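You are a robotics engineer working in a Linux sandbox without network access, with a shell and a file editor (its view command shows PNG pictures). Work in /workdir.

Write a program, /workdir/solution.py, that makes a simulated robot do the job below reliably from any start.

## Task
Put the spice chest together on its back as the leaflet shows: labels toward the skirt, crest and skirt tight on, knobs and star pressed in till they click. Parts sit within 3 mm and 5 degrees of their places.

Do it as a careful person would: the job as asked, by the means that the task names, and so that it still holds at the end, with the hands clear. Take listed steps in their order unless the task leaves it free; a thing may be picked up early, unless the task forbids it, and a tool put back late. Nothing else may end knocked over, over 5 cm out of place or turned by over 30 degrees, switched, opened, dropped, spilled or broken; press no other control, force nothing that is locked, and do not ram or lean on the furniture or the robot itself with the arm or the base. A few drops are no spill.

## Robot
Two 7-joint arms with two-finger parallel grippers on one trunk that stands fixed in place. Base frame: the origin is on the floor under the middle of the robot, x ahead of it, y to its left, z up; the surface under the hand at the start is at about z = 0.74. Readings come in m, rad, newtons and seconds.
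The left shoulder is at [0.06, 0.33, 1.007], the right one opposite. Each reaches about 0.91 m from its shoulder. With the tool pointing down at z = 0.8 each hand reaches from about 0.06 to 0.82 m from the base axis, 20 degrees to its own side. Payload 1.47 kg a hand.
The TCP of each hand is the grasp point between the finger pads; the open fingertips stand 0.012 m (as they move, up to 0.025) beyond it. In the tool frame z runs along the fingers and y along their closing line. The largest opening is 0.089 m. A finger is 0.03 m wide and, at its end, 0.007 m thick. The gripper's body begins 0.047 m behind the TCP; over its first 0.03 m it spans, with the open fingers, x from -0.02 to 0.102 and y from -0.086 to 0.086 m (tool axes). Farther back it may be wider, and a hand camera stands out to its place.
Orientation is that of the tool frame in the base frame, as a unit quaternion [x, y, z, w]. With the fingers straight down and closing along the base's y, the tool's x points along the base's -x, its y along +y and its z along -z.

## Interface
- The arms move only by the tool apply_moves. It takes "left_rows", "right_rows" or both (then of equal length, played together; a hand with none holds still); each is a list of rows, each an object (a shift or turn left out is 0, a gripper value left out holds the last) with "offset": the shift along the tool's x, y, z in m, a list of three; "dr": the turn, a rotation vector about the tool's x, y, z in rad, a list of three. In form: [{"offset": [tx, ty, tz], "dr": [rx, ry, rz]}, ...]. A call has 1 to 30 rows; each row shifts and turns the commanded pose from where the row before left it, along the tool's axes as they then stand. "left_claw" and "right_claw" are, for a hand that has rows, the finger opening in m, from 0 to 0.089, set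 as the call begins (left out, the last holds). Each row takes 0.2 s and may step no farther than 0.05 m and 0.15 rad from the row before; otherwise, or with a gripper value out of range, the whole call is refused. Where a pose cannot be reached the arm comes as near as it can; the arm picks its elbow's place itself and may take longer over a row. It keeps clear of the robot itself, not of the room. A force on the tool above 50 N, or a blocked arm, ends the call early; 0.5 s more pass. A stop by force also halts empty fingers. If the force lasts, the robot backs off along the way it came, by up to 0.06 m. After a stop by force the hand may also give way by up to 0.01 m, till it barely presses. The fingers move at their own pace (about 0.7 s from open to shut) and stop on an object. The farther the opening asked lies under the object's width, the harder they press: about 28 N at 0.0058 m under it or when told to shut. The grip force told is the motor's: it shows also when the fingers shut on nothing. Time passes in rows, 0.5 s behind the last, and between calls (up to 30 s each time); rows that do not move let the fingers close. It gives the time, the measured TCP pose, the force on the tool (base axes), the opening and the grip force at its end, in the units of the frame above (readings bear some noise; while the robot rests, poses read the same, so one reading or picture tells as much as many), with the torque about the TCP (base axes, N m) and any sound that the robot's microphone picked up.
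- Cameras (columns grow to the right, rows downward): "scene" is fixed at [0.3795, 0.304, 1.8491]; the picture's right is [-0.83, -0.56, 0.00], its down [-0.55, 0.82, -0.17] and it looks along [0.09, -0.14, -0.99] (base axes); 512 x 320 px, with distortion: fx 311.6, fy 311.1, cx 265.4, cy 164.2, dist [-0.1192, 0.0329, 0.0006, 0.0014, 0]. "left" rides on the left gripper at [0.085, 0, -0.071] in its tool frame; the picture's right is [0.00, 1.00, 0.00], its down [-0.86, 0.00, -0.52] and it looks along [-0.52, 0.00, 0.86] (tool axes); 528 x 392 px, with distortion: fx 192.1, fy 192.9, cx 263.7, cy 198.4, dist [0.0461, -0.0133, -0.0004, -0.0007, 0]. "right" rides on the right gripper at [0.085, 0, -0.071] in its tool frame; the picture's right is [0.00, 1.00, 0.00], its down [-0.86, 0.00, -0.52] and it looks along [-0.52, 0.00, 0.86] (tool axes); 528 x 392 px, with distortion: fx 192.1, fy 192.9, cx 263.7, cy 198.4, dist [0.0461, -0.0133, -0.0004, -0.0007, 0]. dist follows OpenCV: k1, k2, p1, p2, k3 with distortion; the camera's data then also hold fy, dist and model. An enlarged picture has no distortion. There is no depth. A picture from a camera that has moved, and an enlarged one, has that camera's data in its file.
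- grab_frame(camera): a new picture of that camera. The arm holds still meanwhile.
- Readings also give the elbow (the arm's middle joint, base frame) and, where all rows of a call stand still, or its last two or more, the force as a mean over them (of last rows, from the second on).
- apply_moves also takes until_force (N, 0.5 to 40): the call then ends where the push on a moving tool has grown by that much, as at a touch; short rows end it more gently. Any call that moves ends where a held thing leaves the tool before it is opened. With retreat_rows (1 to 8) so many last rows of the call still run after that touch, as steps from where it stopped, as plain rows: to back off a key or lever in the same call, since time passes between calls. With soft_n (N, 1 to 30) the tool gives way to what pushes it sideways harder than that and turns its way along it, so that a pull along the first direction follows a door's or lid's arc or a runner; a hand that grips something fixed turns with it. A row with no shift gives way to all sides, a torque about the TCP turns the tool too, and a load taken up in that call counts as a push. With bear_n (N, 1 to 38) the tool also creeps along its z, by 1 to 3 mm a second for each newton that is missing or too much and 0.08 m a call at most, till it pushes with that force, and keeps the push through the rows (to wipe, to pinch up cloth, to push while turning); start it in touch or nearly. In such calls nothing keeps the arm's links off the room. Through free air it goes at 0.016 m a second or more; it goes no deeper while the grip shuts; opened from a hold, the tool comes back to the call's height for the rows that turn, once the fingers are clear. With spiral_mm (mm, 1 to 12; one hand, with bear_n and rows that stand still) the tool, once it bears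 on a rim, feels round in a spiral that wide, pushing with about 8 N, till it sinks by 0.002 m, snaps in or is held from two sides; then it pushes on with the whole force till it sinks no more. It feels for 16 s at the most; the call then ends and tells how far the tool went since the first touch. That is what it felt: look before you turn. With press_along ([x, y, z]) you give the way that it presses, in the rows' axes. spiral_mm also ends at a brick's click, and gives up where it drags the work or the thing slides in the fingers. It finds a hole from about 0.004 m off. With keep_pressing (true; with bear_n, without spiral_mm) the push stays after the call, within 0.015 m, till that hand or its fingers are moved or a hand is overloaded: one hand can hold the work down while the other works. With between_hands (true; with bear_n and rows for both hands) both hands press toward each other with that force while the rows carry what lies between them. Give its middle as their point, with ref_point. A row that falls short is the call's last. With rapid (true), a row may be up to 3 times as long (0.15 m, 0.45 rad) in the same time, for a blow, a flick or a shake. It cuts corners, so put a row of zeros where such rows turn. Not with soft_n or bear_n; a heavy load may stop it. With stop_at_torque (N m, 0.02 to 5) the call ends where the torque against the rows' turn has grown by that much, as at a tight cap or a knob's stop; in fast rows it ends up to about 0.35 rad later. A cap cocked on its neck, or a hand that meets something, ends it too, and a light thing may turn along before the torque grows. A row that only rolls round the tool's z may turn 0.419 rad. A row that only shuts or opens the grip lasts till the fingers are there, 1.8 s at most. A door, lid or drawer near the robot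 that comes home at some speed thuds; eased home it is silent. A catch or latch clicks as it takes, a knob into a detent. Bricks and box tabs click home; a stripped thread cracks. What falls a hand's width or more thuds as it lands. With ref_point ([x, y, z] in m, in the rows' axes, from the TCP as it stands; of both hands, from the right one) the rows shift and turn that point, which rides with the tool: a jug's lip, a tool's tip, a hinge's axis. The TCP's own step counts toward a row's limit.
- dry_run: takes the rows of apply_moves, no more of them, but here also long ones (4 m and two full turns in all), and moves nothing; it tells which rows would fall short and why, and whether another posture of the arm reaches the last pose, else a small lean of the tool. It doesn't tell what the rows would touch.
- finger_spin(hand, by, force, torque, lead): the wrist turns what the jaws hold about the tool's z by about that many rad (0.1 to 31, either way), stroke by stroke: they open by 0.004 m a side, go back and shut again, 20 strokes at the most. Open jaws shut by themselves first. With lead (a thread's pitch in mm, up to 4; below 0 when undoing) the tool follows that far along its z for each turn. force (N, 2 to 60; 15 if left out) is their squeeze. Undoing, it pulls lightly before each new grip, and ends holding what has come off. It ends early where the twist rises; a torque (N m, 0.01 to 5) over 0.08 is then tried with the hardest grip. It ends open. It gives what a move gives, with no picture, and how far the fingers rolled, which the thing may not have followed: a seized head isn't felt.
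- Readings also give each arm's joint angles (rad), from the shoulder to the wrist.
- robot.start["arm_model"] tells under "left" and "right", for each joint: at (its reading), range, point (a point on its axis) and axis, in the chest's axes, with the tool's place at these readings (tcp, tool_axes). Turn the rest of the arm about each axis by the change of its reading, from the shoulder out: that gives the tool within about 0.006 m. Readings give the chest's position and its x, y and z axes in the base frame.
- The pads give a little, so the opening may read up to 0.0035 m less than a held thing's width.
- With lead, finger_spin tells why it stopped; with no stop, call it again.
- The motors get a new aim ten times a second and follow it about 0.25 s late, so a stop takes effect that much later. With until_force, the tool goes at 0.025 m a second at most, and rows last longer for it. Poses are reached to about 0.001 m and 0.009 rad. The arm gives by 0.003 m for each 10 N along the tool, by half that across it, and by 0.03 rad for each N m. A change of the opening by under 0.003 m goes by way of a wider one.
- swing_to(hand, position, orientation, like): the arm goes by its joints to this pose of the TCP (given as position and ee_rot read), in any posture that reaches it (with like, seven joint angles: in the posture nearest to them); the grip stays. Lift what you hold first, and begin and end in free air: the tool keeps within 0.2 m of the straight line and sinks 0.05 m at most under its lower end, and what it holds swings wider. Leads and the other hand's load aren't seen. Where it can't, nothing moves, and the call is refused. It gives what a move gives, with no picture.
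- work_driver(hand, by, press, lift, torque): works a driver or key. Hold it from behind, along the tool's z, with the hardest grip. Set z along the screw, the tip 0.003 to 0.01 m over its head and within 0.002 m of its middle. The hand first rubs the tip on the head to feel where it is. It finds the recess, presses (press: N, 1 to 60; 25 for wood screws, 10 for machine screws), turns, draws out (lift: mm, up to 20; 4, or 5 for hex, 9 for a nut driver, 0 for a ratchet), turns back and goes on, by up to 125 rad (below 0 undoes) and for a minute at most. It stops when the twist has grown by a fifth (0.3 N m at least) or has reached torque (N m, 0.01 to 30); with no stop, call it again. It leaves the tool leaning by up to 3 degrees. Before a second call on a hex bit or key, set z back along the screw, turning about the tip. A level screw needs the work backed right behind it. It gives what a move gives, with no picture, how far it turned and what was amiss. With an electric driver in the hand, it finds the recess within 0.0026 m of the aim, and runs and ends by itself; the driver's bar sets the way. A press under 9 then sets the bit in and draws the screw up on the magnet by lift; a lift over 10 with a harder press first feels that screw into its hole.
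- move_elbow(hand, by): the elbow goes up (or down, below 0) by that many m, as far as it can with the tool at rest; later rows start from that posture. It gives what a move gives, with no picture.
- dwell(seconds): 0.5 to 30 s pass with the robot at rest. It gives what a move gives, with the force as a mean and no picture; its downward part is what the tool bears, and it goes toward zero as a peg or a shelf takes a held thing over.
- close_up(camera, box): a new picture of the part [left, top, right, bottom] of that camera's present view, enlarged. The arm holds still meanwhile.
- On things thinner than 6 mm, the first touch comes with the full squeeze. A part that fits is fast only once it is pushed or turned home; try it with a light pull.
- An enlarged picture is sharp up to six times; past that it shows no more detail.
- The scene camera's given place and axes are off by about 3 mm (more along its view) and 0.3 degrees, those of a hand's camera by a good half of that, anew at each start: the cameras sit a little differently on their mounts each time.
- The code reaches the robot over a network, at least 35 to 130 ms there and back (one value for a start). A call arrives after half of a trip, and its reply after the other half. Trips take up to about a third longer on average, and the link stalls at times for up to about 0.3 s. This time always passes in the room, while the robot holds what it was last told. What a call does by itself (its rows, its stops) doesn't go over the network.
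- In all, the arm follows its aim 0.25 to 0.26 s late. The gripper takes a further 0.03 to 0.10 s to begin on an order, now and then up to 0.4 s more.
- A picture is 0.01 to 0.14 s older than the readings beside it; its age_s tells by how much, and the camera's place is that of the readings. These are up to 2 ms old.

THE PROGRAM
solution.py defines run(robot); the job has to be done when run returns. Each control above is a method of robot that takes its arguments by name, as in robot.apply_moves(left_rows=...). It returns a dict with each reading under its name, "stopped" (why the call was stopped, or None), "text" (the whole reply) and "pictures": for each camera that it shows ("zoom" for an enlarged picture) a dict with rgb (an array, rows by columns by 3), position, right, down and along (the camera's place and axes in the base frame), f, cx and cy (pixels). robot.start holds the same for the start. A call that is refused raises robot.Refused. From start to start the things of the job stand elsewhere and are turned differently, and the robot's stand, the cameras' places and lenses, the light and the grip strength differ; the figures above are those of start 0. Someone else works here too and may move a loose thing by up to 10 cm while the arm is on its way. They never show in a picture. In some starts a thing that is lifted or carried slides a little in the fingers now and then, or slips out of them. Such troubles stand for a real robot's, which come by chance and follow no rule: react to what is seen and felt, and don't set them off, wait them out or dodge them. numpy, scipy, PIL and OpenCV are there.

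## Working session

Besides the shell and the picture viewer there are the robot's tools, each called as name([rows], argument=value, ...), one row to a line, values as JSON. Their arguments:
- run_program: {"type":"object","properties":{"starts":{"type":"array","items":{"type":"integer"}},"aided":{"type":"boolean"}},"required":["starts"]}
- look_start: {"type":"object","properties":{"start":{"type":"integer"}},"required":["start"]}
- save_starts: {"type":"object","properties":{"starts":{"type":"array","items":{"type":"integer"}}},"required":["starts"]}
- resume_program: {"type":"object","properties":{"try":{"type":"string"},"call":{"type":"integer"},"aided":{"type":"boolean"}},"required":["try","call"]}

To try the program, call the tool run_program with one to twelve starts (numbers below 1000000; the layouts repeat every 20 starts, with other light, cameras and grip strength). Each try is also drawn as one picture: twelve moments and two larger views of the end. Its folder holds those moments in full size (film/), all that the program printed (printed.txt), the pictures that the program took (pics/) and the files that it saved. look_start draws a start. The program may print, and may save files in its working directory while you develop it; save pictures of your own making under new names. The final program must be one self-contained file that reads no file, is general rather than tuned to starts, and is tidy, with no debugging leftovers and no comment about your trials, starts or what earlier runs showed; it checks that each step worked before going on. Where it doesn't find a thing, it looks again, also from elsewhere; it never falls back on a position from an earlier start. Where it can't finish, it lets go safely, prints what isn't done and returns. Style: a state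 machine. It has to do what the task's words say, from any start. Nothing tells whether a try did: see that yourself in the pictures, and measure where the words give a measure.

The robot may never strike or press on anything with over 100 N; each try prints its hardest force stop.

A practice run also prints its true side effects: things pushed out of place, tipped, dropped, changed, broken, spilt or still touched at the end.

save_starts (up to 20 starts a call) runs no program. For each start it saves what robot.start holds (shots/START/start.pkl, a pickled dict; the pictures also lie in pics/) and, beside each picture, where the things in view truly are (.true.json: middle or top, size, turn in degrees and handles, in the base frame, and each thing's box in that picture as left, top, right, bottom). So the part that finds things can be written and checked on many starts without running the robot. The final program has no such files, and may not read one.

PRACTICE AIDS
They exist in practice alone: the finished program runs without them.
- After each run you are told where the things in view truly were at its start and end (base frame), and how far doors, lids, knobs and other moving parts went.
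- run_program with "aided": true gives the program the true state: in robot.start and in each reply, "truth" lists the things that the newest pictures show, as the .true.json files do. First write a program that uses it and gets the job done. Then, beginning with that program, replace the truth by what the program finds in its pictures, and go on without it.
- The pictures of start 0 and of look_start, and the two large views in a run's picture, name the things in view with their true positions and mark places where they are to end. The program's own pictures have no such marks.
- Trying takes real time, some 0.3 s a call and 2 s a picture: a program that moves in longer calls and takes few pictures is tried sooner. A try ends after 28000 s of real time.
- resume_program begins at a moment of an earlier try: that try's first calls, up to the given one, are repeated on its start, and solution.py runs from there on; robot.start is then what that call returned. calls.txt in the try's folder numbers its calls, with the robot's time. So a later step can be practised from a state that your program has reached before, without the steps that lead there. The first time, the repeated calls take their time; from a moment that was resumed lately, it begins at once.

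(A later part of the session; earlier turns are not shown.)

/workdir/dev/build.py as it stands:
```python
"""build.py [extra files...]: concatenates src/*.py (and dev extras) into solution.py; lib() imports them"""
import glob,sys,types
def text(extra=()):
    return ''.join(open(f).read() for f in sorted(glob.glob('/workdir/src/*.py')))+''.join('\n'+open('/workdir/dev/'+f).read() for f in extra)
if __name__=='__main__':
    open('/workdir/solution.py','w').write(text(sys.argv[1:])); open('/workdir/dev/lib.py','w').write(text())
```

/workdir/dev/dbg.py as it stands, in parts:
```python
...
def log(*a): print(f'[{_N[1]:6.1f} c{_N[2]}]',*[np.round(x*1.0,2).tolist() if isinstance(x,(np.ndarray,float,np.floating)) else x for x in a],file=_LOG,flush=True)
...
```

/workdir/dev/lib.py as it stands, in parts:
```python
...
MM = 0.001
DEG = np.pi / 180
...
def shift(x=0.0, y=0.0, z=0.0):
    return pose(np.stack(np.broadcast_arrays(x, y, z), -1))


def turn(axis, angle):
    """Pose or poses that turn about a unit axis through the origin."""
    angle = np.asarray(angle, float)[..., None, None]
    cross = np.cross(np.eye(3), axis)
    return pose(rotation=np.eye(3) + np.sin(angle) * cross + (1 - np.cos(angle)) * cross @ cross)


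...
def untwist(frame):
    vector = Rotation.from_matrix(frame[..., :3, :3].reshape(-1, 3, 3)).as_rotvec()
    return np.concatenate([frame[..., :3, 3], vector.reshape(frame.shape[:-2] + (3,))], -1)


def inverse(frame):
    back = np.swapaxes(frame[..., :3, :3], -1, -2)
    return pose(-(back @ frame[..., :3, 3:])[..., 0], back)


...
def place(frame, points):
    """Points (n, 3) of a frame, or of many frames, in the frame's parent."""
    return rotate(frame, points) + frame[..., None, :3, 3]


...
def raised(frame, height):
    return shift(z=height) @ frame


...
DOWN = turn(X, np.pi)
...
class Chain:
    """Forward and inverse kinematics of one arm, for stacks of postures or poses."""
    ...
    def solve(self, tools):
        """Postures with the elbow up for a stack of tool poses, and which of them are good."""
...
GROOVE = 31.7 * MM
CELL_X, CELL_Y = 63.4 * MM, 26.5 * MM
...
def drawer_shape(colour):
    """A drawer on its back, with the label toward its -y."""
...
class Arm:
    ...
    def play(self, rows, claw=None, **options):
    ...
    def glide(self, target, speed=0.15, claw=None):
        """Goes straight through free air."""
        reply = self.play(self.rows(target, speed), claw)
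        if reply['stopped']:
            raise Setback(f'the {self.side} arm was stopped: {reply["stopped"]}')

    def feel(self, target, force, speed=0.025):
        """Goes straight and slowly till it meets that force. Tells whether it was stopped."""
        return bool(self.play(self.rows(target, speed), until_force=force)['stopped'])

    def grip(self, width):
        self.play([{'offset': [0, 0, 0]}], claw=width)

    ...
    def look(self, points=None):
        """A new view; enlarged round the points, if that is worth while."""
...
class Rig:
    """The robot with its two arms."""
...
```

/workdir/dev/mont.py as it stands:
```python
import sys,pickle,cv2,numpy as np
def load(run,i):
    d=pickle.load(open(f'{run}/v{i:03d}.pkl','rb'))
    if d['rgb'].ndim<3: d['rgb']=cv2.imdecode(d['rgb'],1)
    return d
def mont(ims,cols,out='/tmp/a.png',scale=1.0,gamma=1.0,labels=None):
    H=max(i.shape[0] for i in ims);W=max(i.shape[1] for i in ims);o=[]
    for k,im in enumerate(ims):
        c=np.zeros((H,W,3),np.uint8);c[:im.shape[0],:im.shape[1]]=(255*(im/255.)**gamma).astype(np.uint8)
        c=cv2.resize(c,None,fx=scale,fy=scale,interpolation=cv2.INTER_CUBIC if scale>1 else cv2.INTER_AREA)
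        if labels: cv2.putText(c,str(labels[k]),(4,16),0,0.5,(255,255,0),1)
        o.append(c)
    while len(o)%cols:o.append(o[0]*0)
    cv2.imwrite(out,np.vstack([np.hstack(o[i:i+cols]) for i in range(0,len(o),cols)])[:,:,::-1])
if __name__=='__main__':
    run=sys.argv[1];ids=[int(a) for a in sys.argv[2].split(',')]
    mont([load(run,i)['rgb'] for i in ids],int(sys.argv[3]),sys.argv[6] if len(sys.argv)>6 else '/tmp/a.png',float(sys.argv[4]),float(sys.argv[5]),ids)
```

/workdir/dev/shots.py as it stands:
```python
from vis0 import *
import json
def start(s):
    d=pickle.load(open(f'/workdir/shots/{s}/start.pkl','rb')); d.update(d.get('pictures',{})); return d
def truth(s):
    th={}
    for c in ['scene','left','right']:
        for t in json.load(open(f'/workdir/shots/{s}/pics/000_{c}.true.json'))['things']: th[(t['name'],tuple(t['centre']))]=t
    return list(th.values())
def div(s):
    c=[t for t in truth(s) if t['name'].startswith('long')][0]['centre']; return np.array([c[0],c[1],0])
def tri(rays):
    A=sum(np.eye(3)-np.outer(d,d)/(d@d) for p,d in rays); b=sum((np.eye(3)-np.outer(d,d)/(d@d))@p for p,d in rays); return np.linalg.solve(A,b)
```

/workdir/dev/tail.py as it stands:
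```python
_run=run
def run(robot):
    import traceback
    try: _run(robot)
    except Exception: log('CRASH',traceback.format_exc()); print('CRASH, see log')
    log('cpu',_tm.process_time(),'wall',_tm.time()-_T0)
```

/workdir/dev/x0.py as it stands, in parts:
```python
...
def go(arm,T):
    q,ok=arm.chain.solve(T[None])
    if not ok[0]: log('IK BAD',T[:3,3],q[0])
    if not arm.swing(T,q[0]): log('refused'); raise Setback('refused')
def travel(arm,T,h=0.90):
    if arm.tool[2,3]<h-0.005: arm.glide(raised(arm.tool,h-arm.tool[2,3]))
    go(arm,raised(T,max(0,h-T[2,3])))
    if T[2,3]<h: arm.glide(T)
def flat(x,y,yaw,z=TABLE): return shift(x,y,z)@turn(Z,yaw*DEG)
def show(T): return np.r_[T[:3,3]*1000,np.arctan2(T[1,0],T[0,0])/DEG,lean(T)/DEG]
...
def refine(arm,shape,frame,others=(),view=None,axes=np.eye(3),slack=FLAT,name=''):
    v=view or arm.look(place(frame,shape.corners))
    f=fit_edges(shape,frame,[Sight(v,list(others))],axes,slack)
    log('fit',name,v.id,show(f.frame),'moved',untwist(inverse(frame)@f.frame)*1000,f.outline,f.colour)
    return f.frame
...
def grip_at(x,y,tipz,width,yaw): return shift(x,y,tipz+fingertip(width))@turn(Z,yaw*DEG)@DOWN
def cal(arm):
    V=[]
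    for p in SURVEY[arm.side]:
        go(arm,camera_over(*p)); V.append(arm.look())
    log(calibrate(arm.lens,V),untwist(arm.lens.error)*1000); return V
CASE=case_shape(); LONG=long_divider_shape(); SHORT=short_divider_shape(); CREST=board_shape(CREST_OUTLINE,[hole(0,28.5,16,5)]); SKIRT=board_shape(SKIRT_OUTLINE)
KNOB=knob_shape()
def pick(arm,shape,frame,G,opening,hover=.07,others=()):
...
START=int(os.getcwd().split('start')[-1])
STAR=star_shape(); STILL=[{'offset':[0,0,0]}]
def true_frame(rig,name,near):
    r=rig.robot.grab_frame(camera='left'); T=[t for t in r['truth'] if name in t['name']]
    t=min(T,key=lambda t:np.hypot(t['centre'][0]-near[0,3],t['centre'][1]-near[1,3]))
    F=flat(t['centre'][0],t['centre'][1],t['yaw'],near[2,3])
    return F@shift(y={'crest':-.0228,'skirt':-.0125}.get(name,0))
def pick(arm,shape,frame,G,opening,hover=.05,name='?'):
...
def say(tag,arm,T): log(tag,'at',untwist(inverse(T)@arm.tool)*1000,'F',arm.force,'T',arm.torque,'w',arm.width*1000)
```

View /tmp/a.png

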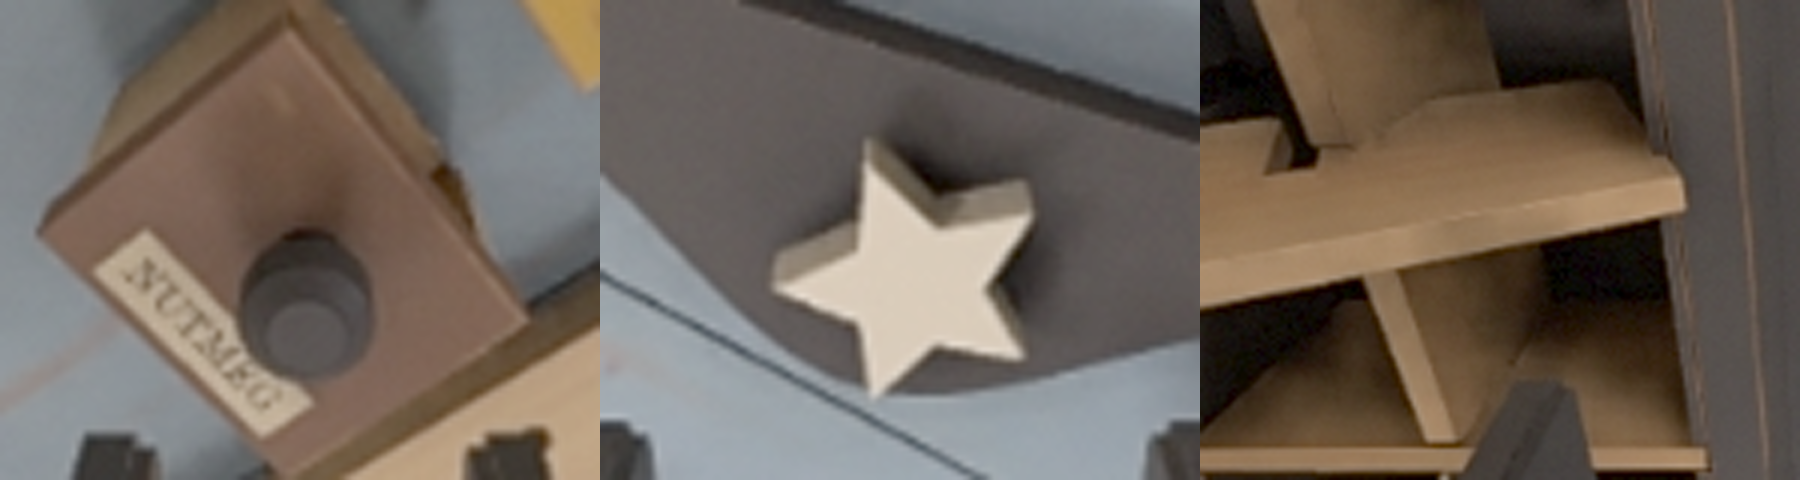

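```bash
cd /workdir
cat >> dev/x0.py <<'EOF'
def path_rows(arm,offsets):
    steps=np.diff(np.r_[[np.zeros(3)],offsets],axis=0)@arm.tool[:3,:3]
    return [{'offset':s.tolist()} for s in steps]
def wiggle(arm,radius,depth=.003):
    k=np.arange(1,15); a=k*2*np.pi/6; r=radius*np.minimum(1,(14-k)/7)
    return arm.play(path_rows(arm,np.c_[r*np.cos(a),r*np.sin(a),-depth*(.3+.7*k/14)]),until_force=20)
def settle(arm,T,n=4):
    for k in range(n):
        arm.glide(raised(T,(n-1-k)*.002)); e=(arm.tool[:3,3]-T[:3,3])*1000; log('  settle',e)
def sink(arm,To,T,extra=-.002):
    for radius in (0,.002,.002,.003):
        if radius: wiggle(arm,radius); say('wiggled',arm,T)
        hit=arm.feel(raised(arm.tool,To[2,3]+extra-arm.tool[2,3]),6); say(f'sink {hit}',arm,T)
        if arm.tool[2,3]<To[2,3]+extra+.0045: return True
def bring(arm,shape,hold,case,seat,height,others=()):
    travel(arm,raised(case@seat@inverse(hold),height+.016))
    v=arm.look()
    case=refine(arm,CASE,case,[(shape,arm.tool@hold)]+[(s,case@f) for s,f in others],v,name='case')
    settle(arm,raised(case@seat@inverse(hold),height),3); log('err',untwist(inverse(case@seat)@arm.tool@hold)*1000)
    return case
def top_press(L,top,yaw):
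    L.grip(0); P=top@grip_at(0,0,0,0,yaw); L.glide(raised(P,.006)); hit=L.feel(raised(P,-.004),3); say(f'top {hit}',L,P)
    for k in range(10):
        r=L.play(path_rows(L,[[0,0,-.001]])+STILL*2); say('press',L,P)
        if 'snap' in r['text'] or L.force[2]>30: break
    L.glide(raised(L.tool,.06)); L.look()
EOF
cat > dev/x1.py <<'EOF'
def dividers(L,case,offs):
    done=[]
    for (shape,frame,seat,G),off in zip(((LONG,flat(.704,.485,-90,.748),shift(z=.006)@turn(Z,np.pi),grip_at(0,0,.034,.006,0)),
                        (SHORT,flat(.66,.485,-90,.748),shift(GROOVE,0,.006)@turn(Z,-90*DEG),grip_at(.0265,0,.034,.006,0)),
                        (SHORT,flat(.616,.485,-90,.748),shift(-GROOVE,0,.006)@turn(Z,-90*DEG),grip_at(.0265,0,.034,.006,0))),offs):
        hold=pick(L,shape,frame,G,.024,name='divider'); log('OFF',off)
        case=bring(L,shape,hold,case,seat@shift(off[0]*MM,off[1]*MM),.061,done)
        T=case@seat@inverse(hold); sink(L,T,T)
        L.grip(.024); L.glide(raised(L.tool,.07))
        done.append((shape,seat)); v=L.look(); case=refine(L,CASE,case,[],v); refine(L,shape,case@seat,[(CASE,case)],v,slack=np.array([2,2,3,10,10,10])*MM)
    return case,done
def board(L,case,done,shape,frame,seat,w,name,off):
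    hold=pick(L,shape,frame,grip_at(0,w/2,.005,w,180),w+.016,name=name)
    park=seat@shift(off*MM,.043)
    case=bring(L,shape,hold,case,park,.02,done)
    T=case@park@inverse(hold)
    hit=L.feel(raised(T,-.001),5); say(f'set {hit}',L,T)
    L.grip(w+.006); L.glide(raised(L.tool,.07)); L.grip(0)
    P=lambda gap:case@seat@grip_at(off*MM,w+.007+gap,.004,0,180)
    L.glide(raised(P(.052),.03)); L.feel(P(.052),6)
    for gap in (.014,.004,-.003):
        hit=L.feel(P(gap),8); say(f'push {gap} {hit}',L,P(0))
    L.glide(P(.01)); L.glide(raised(L.tool,.08))
    v=L.look(); case=true_frame(L.rig,'case',case); b=true_frame(L.rig,name,case@seat); log('true gap',untwist(inverse(case@seat)@b)*1000,show(case))
    return refine(L,CASE,case,[],v)
def peg(L,shape,frame,G,w,goal,off,name,top):
    hold=pick(L,shape,frame,G,w+.016,name=name)
    T=goal@inverse(hold); To=shift(off*MM)@T
    travel(L,raised(To,.022)); settle(L,raised(To,.012),3)
    sink(L,To,T,.001)
    L.grip(w+.012); L.glide(raised(L.tool,.03)); top_press(L,goal@shift(z=top),0)
def run(robot):
    rig=Rig(robot); L=rig.left; R=rig.right
    go(R,shift(.30,-.50,1.10)@turn(Z,-40*DEG)@DOWN)
    cal(L)
    case=flat(.602,.191,97); crest=flat(.528,.46,106)@shift(y=-.0228); skirt=flat(.419,.499,88)@shift(y=-.0125)
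    BROWN=drawer_shape('brown'); brown=flat(.551,-.086,-177)
    if START==14:
        rnd=np.random.default_rng(0)
        for k in range(4):
            T=flat(.5+.05*k,.3-.05*k,-40+30*k,.90)@DOWN; go(L,raised(T,.02)); T=shift(*rnd.normal(0,.0015,2))@T
            for j in range(6):
                L.glide(raised(T,(5-j)*.002)); a=(L.tool[:3,3]-T[:3,3])*1000
                if j in (2,5): L.look()
                log('settle',k,j,a,(L.tool[:3,3]-T[:3,3])*1000,untwist(L.tool@inverse(T))[3:]*1000)
            L.feel(raised(L.tool,-.02),6); L.look(); log('down',(L.tool[:3,3]-T[:3,3])*1000,untwist(L.tool@inverse(T))[3:]*1000)
        hold=pick(L,SHORT,flat(.66,.485,-90,.748),grip_at(.0265,0,.034,.006,0),.024,name='divider')
        T=flat(.50,.08,0,.98)@DOWN; travel(L,T,.98)
        C=shift(.47,-.16,1.0)@turn(Z,90*DEG)@turn(Z,np.pi)@DOWN@turn(Y,-58*DEG); go(R,C); R.look(); R.look(place(L.tool@hold,SHORT.corners))
        for x in (-.05,.05): R.look(place(L.tool@hold,np.array([[x,0,0.]])))
        travel(L,T@turn(Z,90*DEG),.98); R.look(place(L.tool@hold,SHORT.corners))
        for x in (-.05,.05): R.look(place(L.tool@hold,np.array([[x,0,0.]])))
    if START==34:
        case,done=dividers(L,case,[(0,1.3),(1.2,1.0),(-1.5,-.8)])
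        hold=pick(L,BROWN,brown,grip_at(0,0,.059,.050,180),.066,name='brown')
        seat=shift(CELL_X,-CELL_Y,.006)
        case=bring(L,BROWN,hold,case,seat@shift(.0015,.0015),.061,done); T=case@seat@inverse(hold)
        sink(L,T,T,.012)
        L.grip(.058); L.glide(raised(L.tool,.07)); v=L.look(); case=refine(L,CASE,case,[],v); brown=refine(L,BROWN,case@seat,[(CASE,case)],v,slack=np.array([2,2,6,10,10,10])*MM)
        peg(L,KNOB,flat(.437,.234,0),grip_at(0,0,.013,.0194,0),.0194,brown@shift(0,.004,.060)@turn(Z,-90*DEG),1.5,'knob',.028)
    if START==54:
        travel(L,flat(.58,.19,0,.92)@DOWN); case=refine(L,CASE,case)
        case=board(L,case,[],CREST,crest,shift(y=.065),.056,'crest',1.5)
        case=board(L,case,[],SKIRT,skirt,turn(Z,np.pi)@shift(y=.065),.0327,'skirt',0)
        crest=true_frame(rig,'crest',case); travel(L,raised(crest@grip_at(0,.028,.01,.05,180),.07)); crest=refine(L,CREST,crest,[(CASE,case)])
        peg(L,STAR,flat(.4223,.0782,-2.1),grip_at(0,.002,.010,.038,0),.038,crest@shift(0,.0285,.008)@turn(Z,-72*DEG),0,'star',.020)
EOF
python - <<'EOF'
import sys; sys.path.insert(0,'/workdir/dev')
from lib import *
from shots import start
c=Chain(start(14),'right'); C=shift(.47,-.16,1.0)@turn(Z,90*DEG)@turn(Z,np.pi)@DOWN@turn(Y,-58*DEG); print(C.round(2),c.solve(C[None]))
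C=shift(.47,-.12,.97)@turn(Z,90*DEG)@DOWN@turn(Y,105*DEG); print(C.round(2),c.solve(C[None]))
EOF
```

```text
[[-0.   -1.    0.    0.47]
 [-0.53  0.    0.85 -0.16]
 [-0.85  0.   -0.53  1.  ]
 [ 0.    0.    0.    1.  ]] (array([[-1.57815673e-03, -9.87140573e-02, -4.77557439e-02,
         2.29661517e+00,  1.07511219e+00,  1.28740621e+00,
         1.00178246e+00]]), array([ True]))
[[-0.    1.    0.    0.47]
 [-0.26 -0.    0.97 -0.12]
 [ 0.97  0.    0.26  0.97]
 [ 0.    0.    0.    1.  ]] (array([[ 1.71569686, -1.62863678, -1.7513522 ,  2.40794747,  0.37329711,
         0.66443221, -2.06172647]]), array([False]))
```

```bash
cd /workdir && sed -i 's/C=shift(.47,-.16,1.0)/C=shift(.47,-.08,.98)/' dev/x1.py && python dev/build.py dbg.py x0.py x1.py tail.py
```

```text
(no output)
```

run_program(starts=[14,34,54], aided=true)

```text
start 14: the program ran to its end; ended at 73 s after 76 calls; force stops 0; side effects: chest upright is still touched; picture: runs/011_start14/film.png
truly, at the start (base frame, m): black spice chest case middle [0.602, 0.191, 0.771], turned 97.0 degrees; long slotted divider middle [0.704, 0.485, 0.776], turned -90.0 degrees; short slotted divider middle [0.616, 0.485, 0.776], turned -90.0 degrees; short slotted divider middle [0.66, 0.485, 0.776], turned -90.0 degrees; red spice drawer middle [0.744, -0.022, 0.774], turned -178.0 degrees; yellow spice drawer middle [0.579, -0.165, 0.774], turned 1.0 degrees; green spice drawer middle [0.858, -0.165, 0.774], turned 162.0 degrees; blue spice drawer middle [0.484, -0.251, 0.774], turned -28.0 degrees; cream spice drawer middle [0.662, -0.196, 0.774], turned -79.0 degrees; brown spice drawer middle [0.551, -0.086, 0.774], turned -177.0 degrees; arched crest board middle [0.528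, 0.46, 0.748], turned 106.0 degrees; scalloped skirt board middle [0.419, 0.499, 0.748], turned 88.0 degrees; wooden drawer knob middle [0.36, -0.089, 0.754], turned -54.0 degrees; wooden drawer knob middle [0.437, 0.234, 0.754], turned -31.0 degrees; wooden drawer knob middle [0.375, -0.241, 0.754], turned 149.0 degrees; wooden drawer knob middle [0.586, -0.223, 0.754], turned -121.0 degrees
truly, at the end (base frame, m): black spice chest case middle [0.602, 0.191, 0.771], turned 97.0 degrees; long slotted divider middle [0.704, 0.485, 0.776], turned -90.0 degrees; short slotted divider middle [0.616, 0.485, 0.776], turned -90.0 degrees; short slotted divider middle [0.5, 0.105, 0.95], turned -90.0 degrees; red spice drawer middle [0.744, -0.022, 0.774], turned -178.0 degrees; yellow spice drawer middle [0.579, -0.165, 0.774], turned 1.0 degrees; green spice drawer middle [0.858, -0.165, 0.774], turned 162.0 degrees; blue spice drawer middle [0.484, -0.251, 0.774], turned -28.0 degrees; cream spice drawer middle [0.662, -0.196, 0.774], turned -79.0 degrees; brown spice drawer middle [0.551, -0.086, 0.774], turned -177.0 degrees; arched crest board middle [0.528, 0.46, 0.748], turned 106.0 degrees; scalloped skirt board middle [0.419, 0.499, 0.748], turned 88.0 degrees; wooden drawer knob middle [0.36, -0.089, 0.754], turned -54.0 degrees; wooden drawer knob middle [0.437, 0.234, 0.754], turned -31.0 degrees; wooden drawer knob middle [0.375, -0.241, 0.754], turned 149.0 degrees; wooden drawer knob middle [0.781, -0.137, 0.754], turned 84.0 degrees

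start 34: the program ran to its end; ended at 197 s after 148 calls; force stops 0; side effects: none; picture: runs/011_start34/film.png
truly, at the start (base frame, m): black spice chest case middle [0.602, 0.191, 0.771], turned 97.0 degrees; long slotted divider middle [0.704, 0.485, 0.776], turned -90.0 degrees; short slotted divider middle [0.616, 0.485, 0.776], turned -90.0 degrees; short slotted divider middle [0.66, 0.485, 0.776], turned -90.0 degrees; red spice drawer middle [0.744, -0.022, 0.774], turned -178.0 degrees; yellow spice drawer middle [0.579, -0.165, 0.774], turned 1.0 degrees; green spice drawer middle [0.858, -0.165, 0.774], turned 162.0 degrees; blue spice drawer middle [0.484, -0.251, 0.774], turned -28.0 degrees; cream spice drawer middle [0.662, -0.196, 0.774], turned -79.0 degrees; brown spice drawer middle [0.551, -0.086, 0.774], turned -177.0 degrees; arched crest board middle [0.528, 0.46, 0.748], turned 106.0 degrees; scalloped skirt board middle [0.419, 0.499, 0.748], turned 88.0 degrees; wooden drawer knob middle [0.36, -0.089, 0.754], turned -54.0 degrees; wooden drawer knob middle [0.437, 0.234, 0.754], turned -31.0 degrees; wooden drawer knob middle [0.375, -0.241, 0.754], turned 149.0 degrees; wooden drawer knob middle [0.586, -0.223, 0.754], turned -121.0 degrees
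truly, at the end (base frame, m): black spice chest case middle [0.647, 0.262, 0.771], turned 98.0 degrees; long slotted divider middle [0.651, 0.257, 0.802], turned -78.0 degrees; short slotted divider middle [0.654, 0.358, 0.806], turned -7.0 degrees; short slotted divider middle [0.643, 0.294, 0.815], turned 8.0 degrees; red spice drawer middle [0.744, -0.022, 0.774], turned -178.0 degrees; yellow spice drawer middle [0.579, -0.165, 0.774], turned 1.0 degrees; green spice drawer middle [0.858, -0.165, 0.774], turned 162.0 degrees; blue spice drawer middle [0.484, -0.251, 0.774], turned -28.0 degrees; cream spice drawer middle [0.662, -0.196, 0.774], turned -79.0 degrees; brown spice drawer middle [0.622, 0.256, 0.78], turned 102.0 degrees; arched crest board middle [0.528, 0.46, 0.748], turned 106.0 degrees; scalloped skirt board middle [0.419, 0.499, 0.748], turned 88.0 degrees; wooden drawer knob middle [0.36, -0.089, 0.754], turned -54.0 degrees; wooden drawer knob middle [0.618, 0.255, 0.821], turned -23.0 degrees; wooden drawer knob middle [0.375, -0.241, 0.754], turned 149.0 degrees; wooden drawer knob middle [0.586, -0.223, 0.754], turned -121.0 degrees

start 54: the program ran to its end; ended at 94 s after 75 calls; force stops 0; side effects: none; picture: runs/011_start54/film.png
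truly, at the start (base frame, m): black spice chest case middle [0.602, 0.191, 0.771], turned 97.0 degrees; long slotted divider middle [0.704, 0.485, 0.776], turned -90.0 degrees; short slotted divider middle [0.616, 0.485, 0.776], turned -90.0 degrees; short slotted divider middle [0.66, 0.485, 0.776], turned -90.0 degrees; red spice drawer middle [0.744, -0.022, 0.774], turned -178.0 degrees; yellow spice drawer middle [0.579, -0.165, 0.774], turned 1.0 degrees; green spice drawer middle [0.858, -0.165, 0.774], turned 162.0 degrees; blue spice drawer middle [0.484, -0.251, 0.774], turned -28.0 degrees; cream spice drawer middle [0.662, -0.196, 0.774], turned -79.0 degrees; brown spice drawer middle [0.551, -0.086, 0.774], turned -177.0 degrees; arched crest board middle [0.528, 0.46, 0.748], turned 106.0 degrees; scalloped skirt board middle [0.419, 0.499, 0.748], turned 88.0 degrees; wooden drawer knob middle [0.36, -0.089, 0.754], turned -54.0 degrees; wooden drawer knob middle [0.437, 0.234, 0.754], turned -31.0 degrees; wooden drawer knob middle [0.375, -0.241, 0.754], turned 149.0 degrees; wooden drawer knob middle [0.586, -0.223, 0.754], turned -121.0 degrees
truly, at the end (base frame, m): black spice chest case middle [0.6, 0.191, 0.771], turned 97.0 degrees; long slotted divider middle [0.704, 0.485, 0.776], turned -90.0 degrees; short slotted divider middle [0.66, 0.485, 0.776], turned -90.0 degrees; red spice drawer middle [0.744, -0.022, 0.774], turned -178.0 degrees; yellow spice drawer middle [0.579, -0.165, 0.774], turned 1.0 degrees; green spice drawer middle [0.858, -0.165, 0.774], turned 162.0 degrees; blue spice drawer middle [0.484, -0.251, 0.774], turned -28.0 degrees; cream spice drawer middle [0.662, -0.196, 0.774], turned -79.0 degrees; brown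 spice drawer middle [0.551, -0.086, 0.774], turned -177.0 degrees; arched crest board middle [0.512, 0.179, 0.748], turned 97.0 degrees; scalloped skirt board middle [0.678, 0.201, 0.748], turned -83.0 degrees; wooden drawer knob middle [0.36, -0.089, 0.754], turned -54.0 degrees; wooden drawer knob middle [0.437, 0.234, 0.754], turned -31.0 degrees; wooden drawer knob middle [0.375, -0.241, 0.754], turned 149.0 degrees; wooden drawer knob middle [0.586, -0.223, 0.754], turned -121.0 degrees; pegged cream star middle [0.421, 0.077, 0.75], turned 142.0 degrees
CRASH, see log
```

```bash
cd /workdir && for s in 14 34 54; do echo == $s; grep -v "fit \|width\|as much as was asked\|  settle" runs/011_start$s/log.txt | cut -c1-170; done; grep -h heard runs/011_start*/log.txt | grep asked | cut -c1-20,190-260
```

```text
== 14
[  15.3 c11] True [-0.89, 2.38, -0.3, -0.2, 2.05, -1.89]
[  21.6 c13] settle 0 0 [-0.49, 0.3, 9.8] [-0.49, 0.3, 9.8] [0.68, 1.88, -4.19]
[  22.4 c14] settle 0 1 [0.51, -0.2, 7.6] [0.51, -0.2, 7.6] [-0.17, -6.32, -4.19]
[  23.1 c16] settle 0 2 [-0.59, 0.4, 6.6] [-0.1, 0.2, 6.36] [0.92, 1.1, 4.82]
[  24.0 c17] settle 0 3 [0.21, 0.1, 4.4] [0.21, 0.1, 4.4] [0.68, 1.88, -6.07]
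[  24.7 c18] settle 0 4 [-0.39, 0.3, 1.7] [-0.39, 0.3, 1.7] [3.25, 3.07, 4.69]
[  25.5 c20] settle 0 5 [0.31, 0.1, 0.4] [0.33, 0.06, 0.39] [-9.58, -3.49, -4.32]
[  27.3 c22] down [0.47, -0.08, -19.91] [-9.67, -3.14, -4.03]
[  29.6 c24] settle 1 0 [0.44, 0.04, 9.7] [0.44, 0.04, 9.7] [-5.81, 2.52, 6.26]
[  30.3 c25] settle 1 1 [-0.36, 0.24, 8.7] [-0.36, 0.24, 8.7] [3.98, -0.35, -3.71]
[  31.1 c27] settle 1 2 [0.04, -0.16, 5.5] [0.19, -0.18, 5.6] [1.67, -0.41, -4.2]
[  31.9 c28] settle 1 3 [0.14, 0.04, 3.6] [0.14, 0.04, 3.6] [-5.81, 2.52, 4.26]
[  32.6 c29] settle 1 4 [0.04, -0.16, 1.7] [0.04, -0.16, 1.7] [3.99, -0.35, 4.26]
[  33.4 c31] settle 1 5 [-0.36, -0.06, 0.6] [-0.42, -0.25, 0.39] [-0.8, -8.83, -4.16]
[  35.0 c33] down [-0.35, -0.02, -19.76] [-0.63, -8.35, -4.31]
[  37.3 c35] settle 2 0 [-0.7, -0.64, 9.8] [-0.7, -0.64, 9.8] [-4.29, 1.27, 0.63]
[  38.0 c36] settle 2 1 [-0.1, 0.76, 7.2] [-0.1, 0.76, 7.2] [-4.29, 1.27, 0.63]
[  38.8 c38] settle 2 2 [0.5, -0.34, 6.1] [0.7, -0.48, 6.2] [2.73, -0.84, -0.61]
[  39.7 c39] settle 2 3 [-0.1, -0.04, 4.5] [-0.1, -0.04, 4.5] [4.29, -1.27, 0.63]
[  40.4 c40] settle 2 4 [-0.5, 0.16, 2.0] [-0.5, 0.16, 2.0] [-4.63, 3.24, 0.63]
[  41.2 c42] settle 2 5 [-0.4, -0.04, -0.4] [-0.31, -0.27, -0.31] [2.49, -0.94, -0.76]
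[  42.8 c44] down [0.88, 0.35, -19.97] [2.34, -0.51, -0.03]
[  45.2 c46] settle 3 0 [0.54, 0.38, 9.8] [0.54, 0.38, 9.8] [2.66, -0.97, 2.76]
[  45.9 c47] settle 3 1 [-0.26, -0.32, 8.3] [-0.26, -0.32, 8.3] [-6.16, 3.75, -7.99]
[  46.7 c49] settle 3 2 [-0.16, -0.32, 6.0] [-0.1, -0.35, 6.15] [0.85, -0.39, 3.35]
[  47.5 c50] settle 3 3 [0.24, 0.08, 4.0] [0.24, 0.08, 4.0] [1.81, 0.85, 0.95]
[  48.3 c51] settle 3 4 [-0.26, -0.12, 1.4] [-0.26, -0.12, 1.4] [1.81, 0.84, 2.76]
[  49.0 c53] settle 3 5 [-0.16, 0.58, 0.4] [-0.2, -0.1, 0.56] [-1.81, -8.85, -6.04]
[  50.5 c55] down [-0.07, 0.92, -19.89] [-1.34, -7.4, -5.66]
[  73.0 c76] cpu 2.96 wall 107.16
== 34
[  15.8 c11] True [-0.94, 0.77, -3.99, -0.51, -1.34, -0.62]
[  30.8 c20] OFF (0, 1.3)
[  36.7 c27] err [-0.16, 0.46, 61.22, 7.06, -4.76, 1.19]
[  38.0 c28] sink True at [0.24, -2.31, -55.12, 8.22, 9.09, 2.92] F [-0.6, -0.2, 1.3] T [-0.02, 0.01, 0.0] w 6.0
[  41.3 c29] wiggled at [-0.4, -1.99, -55.31, 9.71, 7.77, 2.92] F [0.4, -0.3, 4.4] T [-0.19, 0.01, -0.04] w 6.0
[  42.4 c30] sink True at [-1.0, -1.96, -54.01, 8.39, 6.27, 2.92] F [-0.5, 0.2, 0.0] T [-0.05, -0.03, 0.01] w 6.0
[  45.8 c31] wiggled at [-1.62, -1.84, -53.31, 4.25, 4.6, 5.75] F [-2.9, 0.8, 4.2] T [-0.16, 0.06, -0.14] w 6.0
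[  47.0 c32] sink True at [-1.81, -1.76, -49.11, 4.41, 1.77, 4.43] F [0.3, 0.6, -0.6] T [-0.01, 0.01, 0.01] w 6.0
[  50.4 c33] wiggled at [-0.81, -2.54, -48.01, 5.4, 8.92, 7.24] F [-0.4, 0.6, 2.5] T [-0.11, -0.06, -0.05] w 6.0
[  51.5 c34] sink True at [-1.1, -1.77, -46.81, 7.07, 4.77, 7.24] F [0.0, 0.7, 0.2] T [-0.05, -0.01, 0.0] w 6.0
[  64.0 c46] OFF (1.2, 1.0)
[  71.5 c53] err [0.07, 0.2, 61.01, -6.53, 4.28, -5.96]
[  72.7 c54] sink True at [1.59, -1.37, -56.2, -6.52, -4.28, 5.98] F [0.1, -0.4, 0.3] T [-0.02, 0.03, 0.03] w 5.9
[  76.0 c55] wiggled at [0.96, -1.16, -52.6, -4.97, 1.84, -0.02] F [1.2, -0.5, -0.3] T [-0.04, -0.07, 0.0] w 5.9
[  77.4 c56] sink True at [0.55, -1.09, -43.0, -4.97, 1.84, -0.02] F [0.5, 0.3, 1.1] T [0.0, -0.02, 0.0] w 5.9
[  80.8 c57] wiggled at [1.93, -0.88, -42.9, -6.81, -0.3, -0.02] F [-1.1, -0.1, 7.0] T [0.02, 0.21, -0.01] w 5.9
[  81.9 c58] sink True at [1.73, -0.91, -42.4, -4.97, 1.84, -0.02] F [-0.1, -0.4, 0.5] T [-0.01, 0.02, 0.04] w 5.9
[  85.3 c59] wiggled at [2.17, -0.44, -42.1, -4.97, 1.84, -0.02] F [-0.1, 0.0, 3.8] T [-0.01, 0.04, 0.02] w 5.9
[  86.3 c60] sink True at [2.48, -0.49, -41.8, -4.97, 1.84, -0.02] F [-0.5, -0.9, 0.7] T [0.01, -0.03, -0.01] w 5.9
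[  99.2 c72] OFF (-1.5, -0.8)
[ 106.7 c79] err [3.04, 0.61, 63.53, -2.27, -13.39, 2.94]
[ 107.7 c80] sink True at [1.1, -0.34, -62.98, -2.15, 11.39, -0.95] F [-0.4, -0.1, 1.1] T [0.0, 0.04, -0.03] w 6.2
[ 111.1 c81] wiggled at [1.49, -0.89, -62.58, -2.15, 11.39, -0.95] F [1.2, 2.0, 4.6] T [0.0, 0.12, -0.01] w 6.2
[ 112.2 c82] sink True at [1.57, -0.78, -62.38, -2.15, 11.39, 1.04] F [-0.1, 0.7, 0.0] T [0.04, 0.06, -0.01] w 6.2
[ 115.6 c83] wiggled at [2.25, -0.58, -62.09, -4.14, 11.24, 1.04] F [-0.2, 1.0, 6.2] T [0.06, 0.19, -0.05] w 6.2
[ 116.7 c84] sink True at [2.35, -0.56, -62.19, -2.3, 13.38, -0.96] F [0.0, 1.6, 1.0] T [-0.03, 0.0, -0.02] w 6.2
[ 120.1 c85] wiggled at [1.2, -0.33, -61.88, -4.0, 9.25, -0.95] F [0.8, 1.3, 5.7] T [0.03, 0.21, -0.04] w 6.2
[ 121.1 c86] sink True at [0.82, -0.48, -61.88, -2.15, 11.39, 1.04] F [-0.4, 1.9, 1.8] T [0.04, 0.07, 0.03] w 6.2
[ 138.6 c103] err [-0.21, 0.21, 61.24, -1.83, -2.57, -1.62]
[ 140.1 c104] sink True at [-2.41, 0.31, -46.64, 0.15, 1.57, -4.02] F [1.2, -0.6, -0.6] T [-0.04, 0.04, 0.11] w 50.5
[ 143.5 c105] wiggled at [-1.53, 0.52, -45.65, 11.44, 2.27, 7.27] F [0.9, -0.6, 2.8] T [-0.05, -0.03, 0.19] w 50.5
[ 144.6 c106] sink True at [-1.54, 0.62, -45.45, 8.79, -0.72, 10.1] F [0.2, -0.1, 0.5] T [-0.06, 0.06, 0.16] w 50.5
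[ 148.0 c107] wiggled at [-1.93, 0.47, -44.75, 5.97, -0.89, 7.28] F [-0.8, -1.4, 3.7] T [-0.04, 0.09, 0.22] w 50.5
[ 149.6 c108] sink True at [-0.95, 0.75, -29.75, 8.62, 2.1, 7.27] F [-0.8, -0.8, 1.3] T [-0.08, 0.0, 0.23] w 50.5
[ 152.9 c109] wiggled at [-2.26, 0.8, -29.05, 10.12, 0.79, 12.92] F [-1.3, 0.2, 4.8] T [-0.05, -0.02, 0.07] w 50.5
[ 154.0 c110] sink True at [-2.27, 0.9, -29.05, 10.12, 0.79, 12.92] F [0.0, -0.4, 1.5] T [0.02, -0.05, 0.02] w 50.5
[ 174.0 c129] sink True at [1.81, -0.23, -5.83, 3.72, -0.27, 3.71] F [-0.4, 0.1, 1.6] T [0.0, 0.01, -0.02] w 19.2
[ 177.4 c130] wiggled at [1.58, -0.7, -3.03, 1.73, -0.42, 3.71] F [-0.6, -0.6, 0.0] T [-0.01, 0.02, -0.01] w 19.2
[ 178.2 c131] sink False at [1.65, 0.11, -1.03, 3.72, -0.27, 3.71] F [-0.3, 0.5, -0.8] T [-0.01, 0.02, 0.03] w 19.2
[ 183.4 c136] top True at [0.75, 0.54, -0.2, -0.73, 3.72, -2.68] F [0.1, 0.0, -0.3] T [-0.03, -0.01, 0.01] w 0.0
[ 184.7 c137] press at [-0.07, 0.62, 0.2, -0.87, 5.71, -2.67] F [-0.4, 1.3, 1.5] T [0.03, -0.01, -0.01] w 0.0
[ 185.9 c138] press at [0.33, 0.68, 0.3, -0.87, 5.71, -2.67] F [0.6, 0.6, 3.2] T [0.05, 0.03, -0.04] w 0.0
[ 187.1 c139] press at [0.21, 0.76, 0.4, -1.02, 7.71, -2.67] F [0.2, 0.6, 4.9] T [0.0, 0.0, 0.0] w 0.0
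[ 188.3 c140] press at [0.21, 0.76, 0.4, -1.02, 7.71, -2.67] F [0.4, 1.3, 5.3] T [0.01, -0.02, 0.04] w 0.0
[ 189.5 c141] press at [0.81, 0.85, 0.2, -0.87, 5.71, -2.67] F [-1.8, -0.4, 6.4] T [0.02, 0.08, -0.02] w 0.0
[ 190.7 c142] press at [0.72, 0.74, 0.3, -3.16, 9.55, -2.67] F [-1.7, -0.2, 8.2] T [-0.04, 0.02, 0.0] w 0.0
[ 191.8 c143] press at [0.82, 0.75, 0.3, -3.16, 9.55, -2.67] F [-1.2, -0.7, 9.4] T [-0.01, 0.02, 0.04] w 0.0
[ 193.0 c144] press at [1.09, 0.99, 0.3, -1.17, 9.71, -4.66] F [-2.9, 0.9, 11.1] T [0.03, 0.09, 0.05] w 0.0
[ 194.2 c145] press at [1.19, 1.01, 0.4, -3.16, 9.55, -2.67] F [-3.9, -0.8, 12.8] T [-0.01, 0.09, 0.05] w 0.0
[ 195.4 c146] press at [1.07, 1.09, 0.4, -3.16, 9.55, -2.67] F [-3.6, 0.9, 13.3] T [0.03, 0.09, 0.05] w 0.0
[ 196.7 c148] cpu 4.37 wall 318.13
== 54
[  15.7 c11] True [0.6, 2.58, 0.13, -0.31, 3.91, 0.26]
[  40.0 c29] err [-1.38, 0.41, 18.9, 4.17, 0.82, -9.69]
[  41.7 c30] set True at [0.8, -0.56, -5.92, -3.03, 5.15, -1.62] F [0.4, 0.0, 0.5] T [-0.06, 0.01, 0.03] w 55.8
[  50.8 c36] push 0.014 False at [-0.98, 14.14, 0.33, -1.67, 4.15, -3.94] F [0.3, -0.3, 0.3] T [-0.01, 0.01, -0.01] w 0.0
[  52.0 c37] push 0.004 False at [-0.11, 4.68, 0.43, 1.68, -4.15, -2.62] F [-1.2, 0.4, -0.4] T [0.0, 0.03, -0.01] w 0.0
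[  53.0 c38] push -0.003 False at [0.34, -3.02, 0.63, 4.15, 1.67, 7.35] F [-2.2, 0.3, 0.1] T [0.0, 0.03, -0.06] w 0.0
[  55.0 c41] true gap [-1.19, 1.01, 0.0, 0.0, 0.0, 0.0] [611.0, 192.0, 739.96, 97.0, 0.0]
[  78.4 c58] err [0.92, 0.95, 20.15, 3.66, -2.14, 3.6]
[  80.0 c59] set False at [-0.11, -0.69, -0.51, -2.37, -0.6, -3.59] F [0.6, 0.8, 1.0] T [0.08, -0.01, -0.03] w 34.0
[  88.5 c65] push 0.014 False at [0.15, 13.96, -0.28, -2.64, -3.0, -1.03] F [0.1, 0.6, -0.5] T [-0.03, -0.02, 0.0] w 0.0
[  89.6 c66] push 0.004 False at [-0.05, 3.46, 0.02, -5.47, -3.18, -1.03] F [2.1, 0.8, 0.0] T [0.03, -0.05, -0.01] w 0.0
[  90.6 c67] push -0.003 False at [-0.41, -4.05, -0.08, 5.65, 0.35, -1.03] F [1.3, 0.0, 0.6] T [0.02, -0.02, -0.02] w 0.0
[  93.3 c70] true gap [-0.42, 1.14, 0.0, 0.0, 0.0, 0.0] [600.0, 191.0, 739.95, 97.0, 0.0]
[  93.3 c70] CRASH Traceback (most recent call last):
  File "solution.py", line 1115, in run
    try: _run(robot)
         ~~~~^^^^^^^
  File "solution.py", line 1109, in run
    crest=true_frame(rig,'crest',case); travel(L,raised(crest@grip_at(0,.028,.01,.05,180),.07)); crest=refine(L,CREST,crest,[(CASE,case)])
  File "solution.py", line 994, in true_frame
    t=min(T,key=lambda t:np.hypot(t['centre'][0]-near[0,3],t['centre'][1]-near[1,3]))
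ValueError: min() iterable argument is empty

[  93.3 c70] cpu 3.28 wall 134.92
[ 183.4 c136]    repol got ['heard: snap'] F [0.1, 0.0, -0.3] T [-0.03, -0.01, 0.01] w 0.0
```

```bash
cd /workdir && grep "fit " runs/011_start34/log.txt | cut -c1-150 | head -14; ls runs/011_start14 | tail -3; python dev/mont.py runs/011_start14 21,22,23,24,25,26 3 1.0 0.6
```

```text
[  25.3 c15] fit  6 [704.18, 484.59, 747.97, -90.07, 0.0] moved [0.41, 0.18, -0.03, 0.0, 0.0, -1.3] 0.9 0.94
[  30.8 c20] fit held 7 [704.55, 486.15, 826.79, -90.04, 0.47] moved [-0.65, -0.05, -0.28, 0.54, 9.53, 0.69] 0.9 0.87
[  34.2 c24] fit case 8 [601.86, 189.99, 740.05, 96.99, 0.0] moved [-0.99, 0.26, 0.05, -0.0, 0.0, -0.2] 0.81 0.88
[  53.7 c37] fit  9 [602.07, 190.54, 739.92, 98.33, 0.0] moved [0.53, -0.28, -0.13, -0.0, 0.0, 23.38] 0.76 0.71
[  53.7 c37] fit  9 [602.7, 190.76, 746.46, -81.91, 0.08] moved [-0.12, 0.65, 0.54, -1.43, -0.06, -4.21] 0.43 0.95
[  58.6 c41] fit  10 [660.11, 485.2, 747.97, -90.1, 0.0] moved [-0.2, 0.11, -0.03, 0.0, -0.0, -1.77] 0.94 0.85
[  64.0 c46] fit held 11 [659.41, 485.3, 827.35, -90.01, 0.24] moved [-0.31, 0.15, -0.63, 4.75, 3.82, 1.65] 0.8 0.77
[  68.8 c50] fit case 12 [602.0, 190.3, 739.87, 98.42, 0.0] moved [-0.23, 0.11, -0.05, 0.0, -0.0, 1.61] 0.72 0.62
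[  88.5 c63] fit  13 [604.43, 190.25, 739.89, 98.53, 0.0] moved [-0.41, -2.4, 0.02, 0.0, 0.0, 1.97] 0.71 0.38
[  88.5 c63] fit  13 [599.79, 223.22, 745.84, 8.32, 0.07] moved [0.3, 1.6, -0.05, -1.14, 0.33, -3.63] 0.5 0.95
[  93.6 c67] fit  14 [615.83, 485.33, 748.0, -90.09, 0.0] moved [-0.33, -0.17, 0.0, 0.0, 0.0, -1.49] 0.96 0.83
[  99.2 c72] fit held 15 [615.47, 485.41, 827.2, -90.05, 0.25] moved [-0.36, -0.33, 0.04, 1.98, 5.73, 0.55] 0.96 0.78
[ 104.2 c76] fit case 16 [603.11, 189.96, 739.92, 98.35, 0.0] moved [-0.09, 1.35, 0.03, 0.0, 0.0, -3.2] 0.26 -0.26
[ 123.3 c89] fit  17 [602.66, 188.01, 739.89, 96.43, 0.0] moved [-1.86, 0.72, -0.03, 0.0, 0.0, -33.44] 0.3 -0.45
v024.pkl
v025.pkl
v026.pkl
```

View /tmp/a.png

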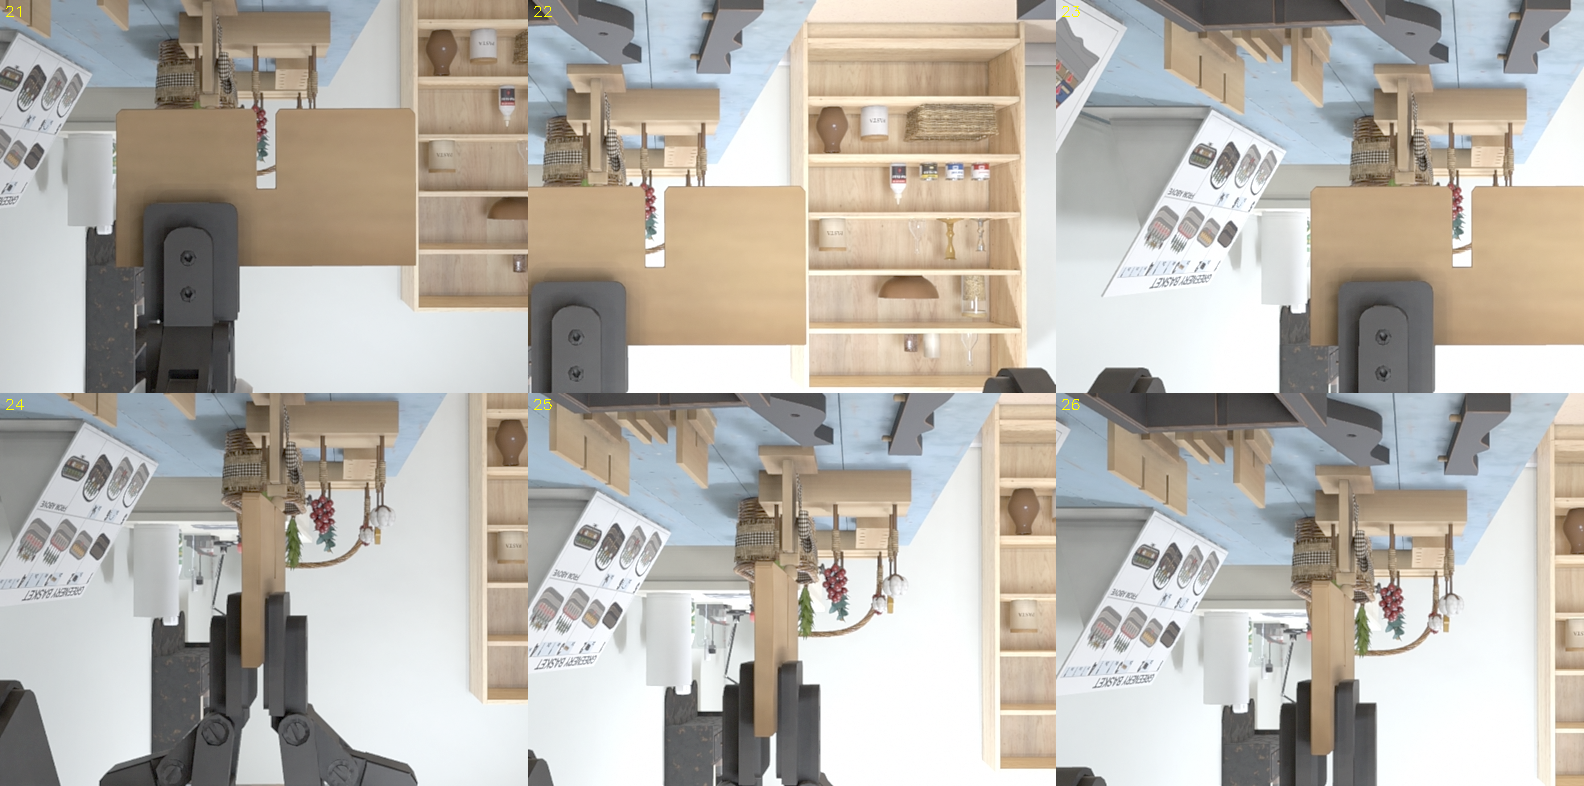

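```bash
cd /workdir && cat > dev/m7.py <<'EOF'
from vt import *
run='/workdir/runs/011_start14'
def crop(run,i,u,v,w,h,k,g=.8): return cv2.resize((255*(load(run,i)['rgb']/255.)**g).astype(np.uint8)[v:v+h,u:u+w],None,fx=k,fy=k,interpolation=cv2.INTER_CUBIC)
ims=[crop(run,21,105,98,50,40,10),crop(run,21,242,98,50,40,10),crop(run,25,215,155,50,40,10)]
r2='/workdir/runs/011_start34'
ims+=[crop(r2,9,130,80,250,200,2,.6),crop(r2,8,130,80,250,200,2,.6),crop(r2,13,130,80,250,200,2,.6)]
mont(ims,3)
d=load(run,21); print(d['f'],d['position'])
g=cv2.cvtColor(d['rgb'],cv2.COLOR_RGB2HSV)[...,1].astype(float)
print(np.round(g[200,110:122]),np.round(g[240,410:422])); print(np.round(g[180,252:280])); print(np.round(g[104:114,330]),np.round(g[260:270,330]))
EOF
cd dev && python m7.py
```

```text
738.8 [ 0.4708 -0.1848  0.9451]
[ 15.  13.  12.   8.   6.   9.  56. 107. 116. 120. 122. 120.] [127. 126. 127. 126. 126. 107.  62.  52.  65. 101.  93.  87.]
[121. 119. 115. 102.  49.  11.   5.   7.   7.   7.   7.   5.   4.   7.
   7.   7.   7.   7.   6.   6.   7.   8.   3.  23.  87. 107. 118. 121.]
[  6.   6.   3.   8.  46. 104. 115. 126. 127. 128.] [132. 135. 134. 130. 122.  72.  18.   3.   8.   9.]
```

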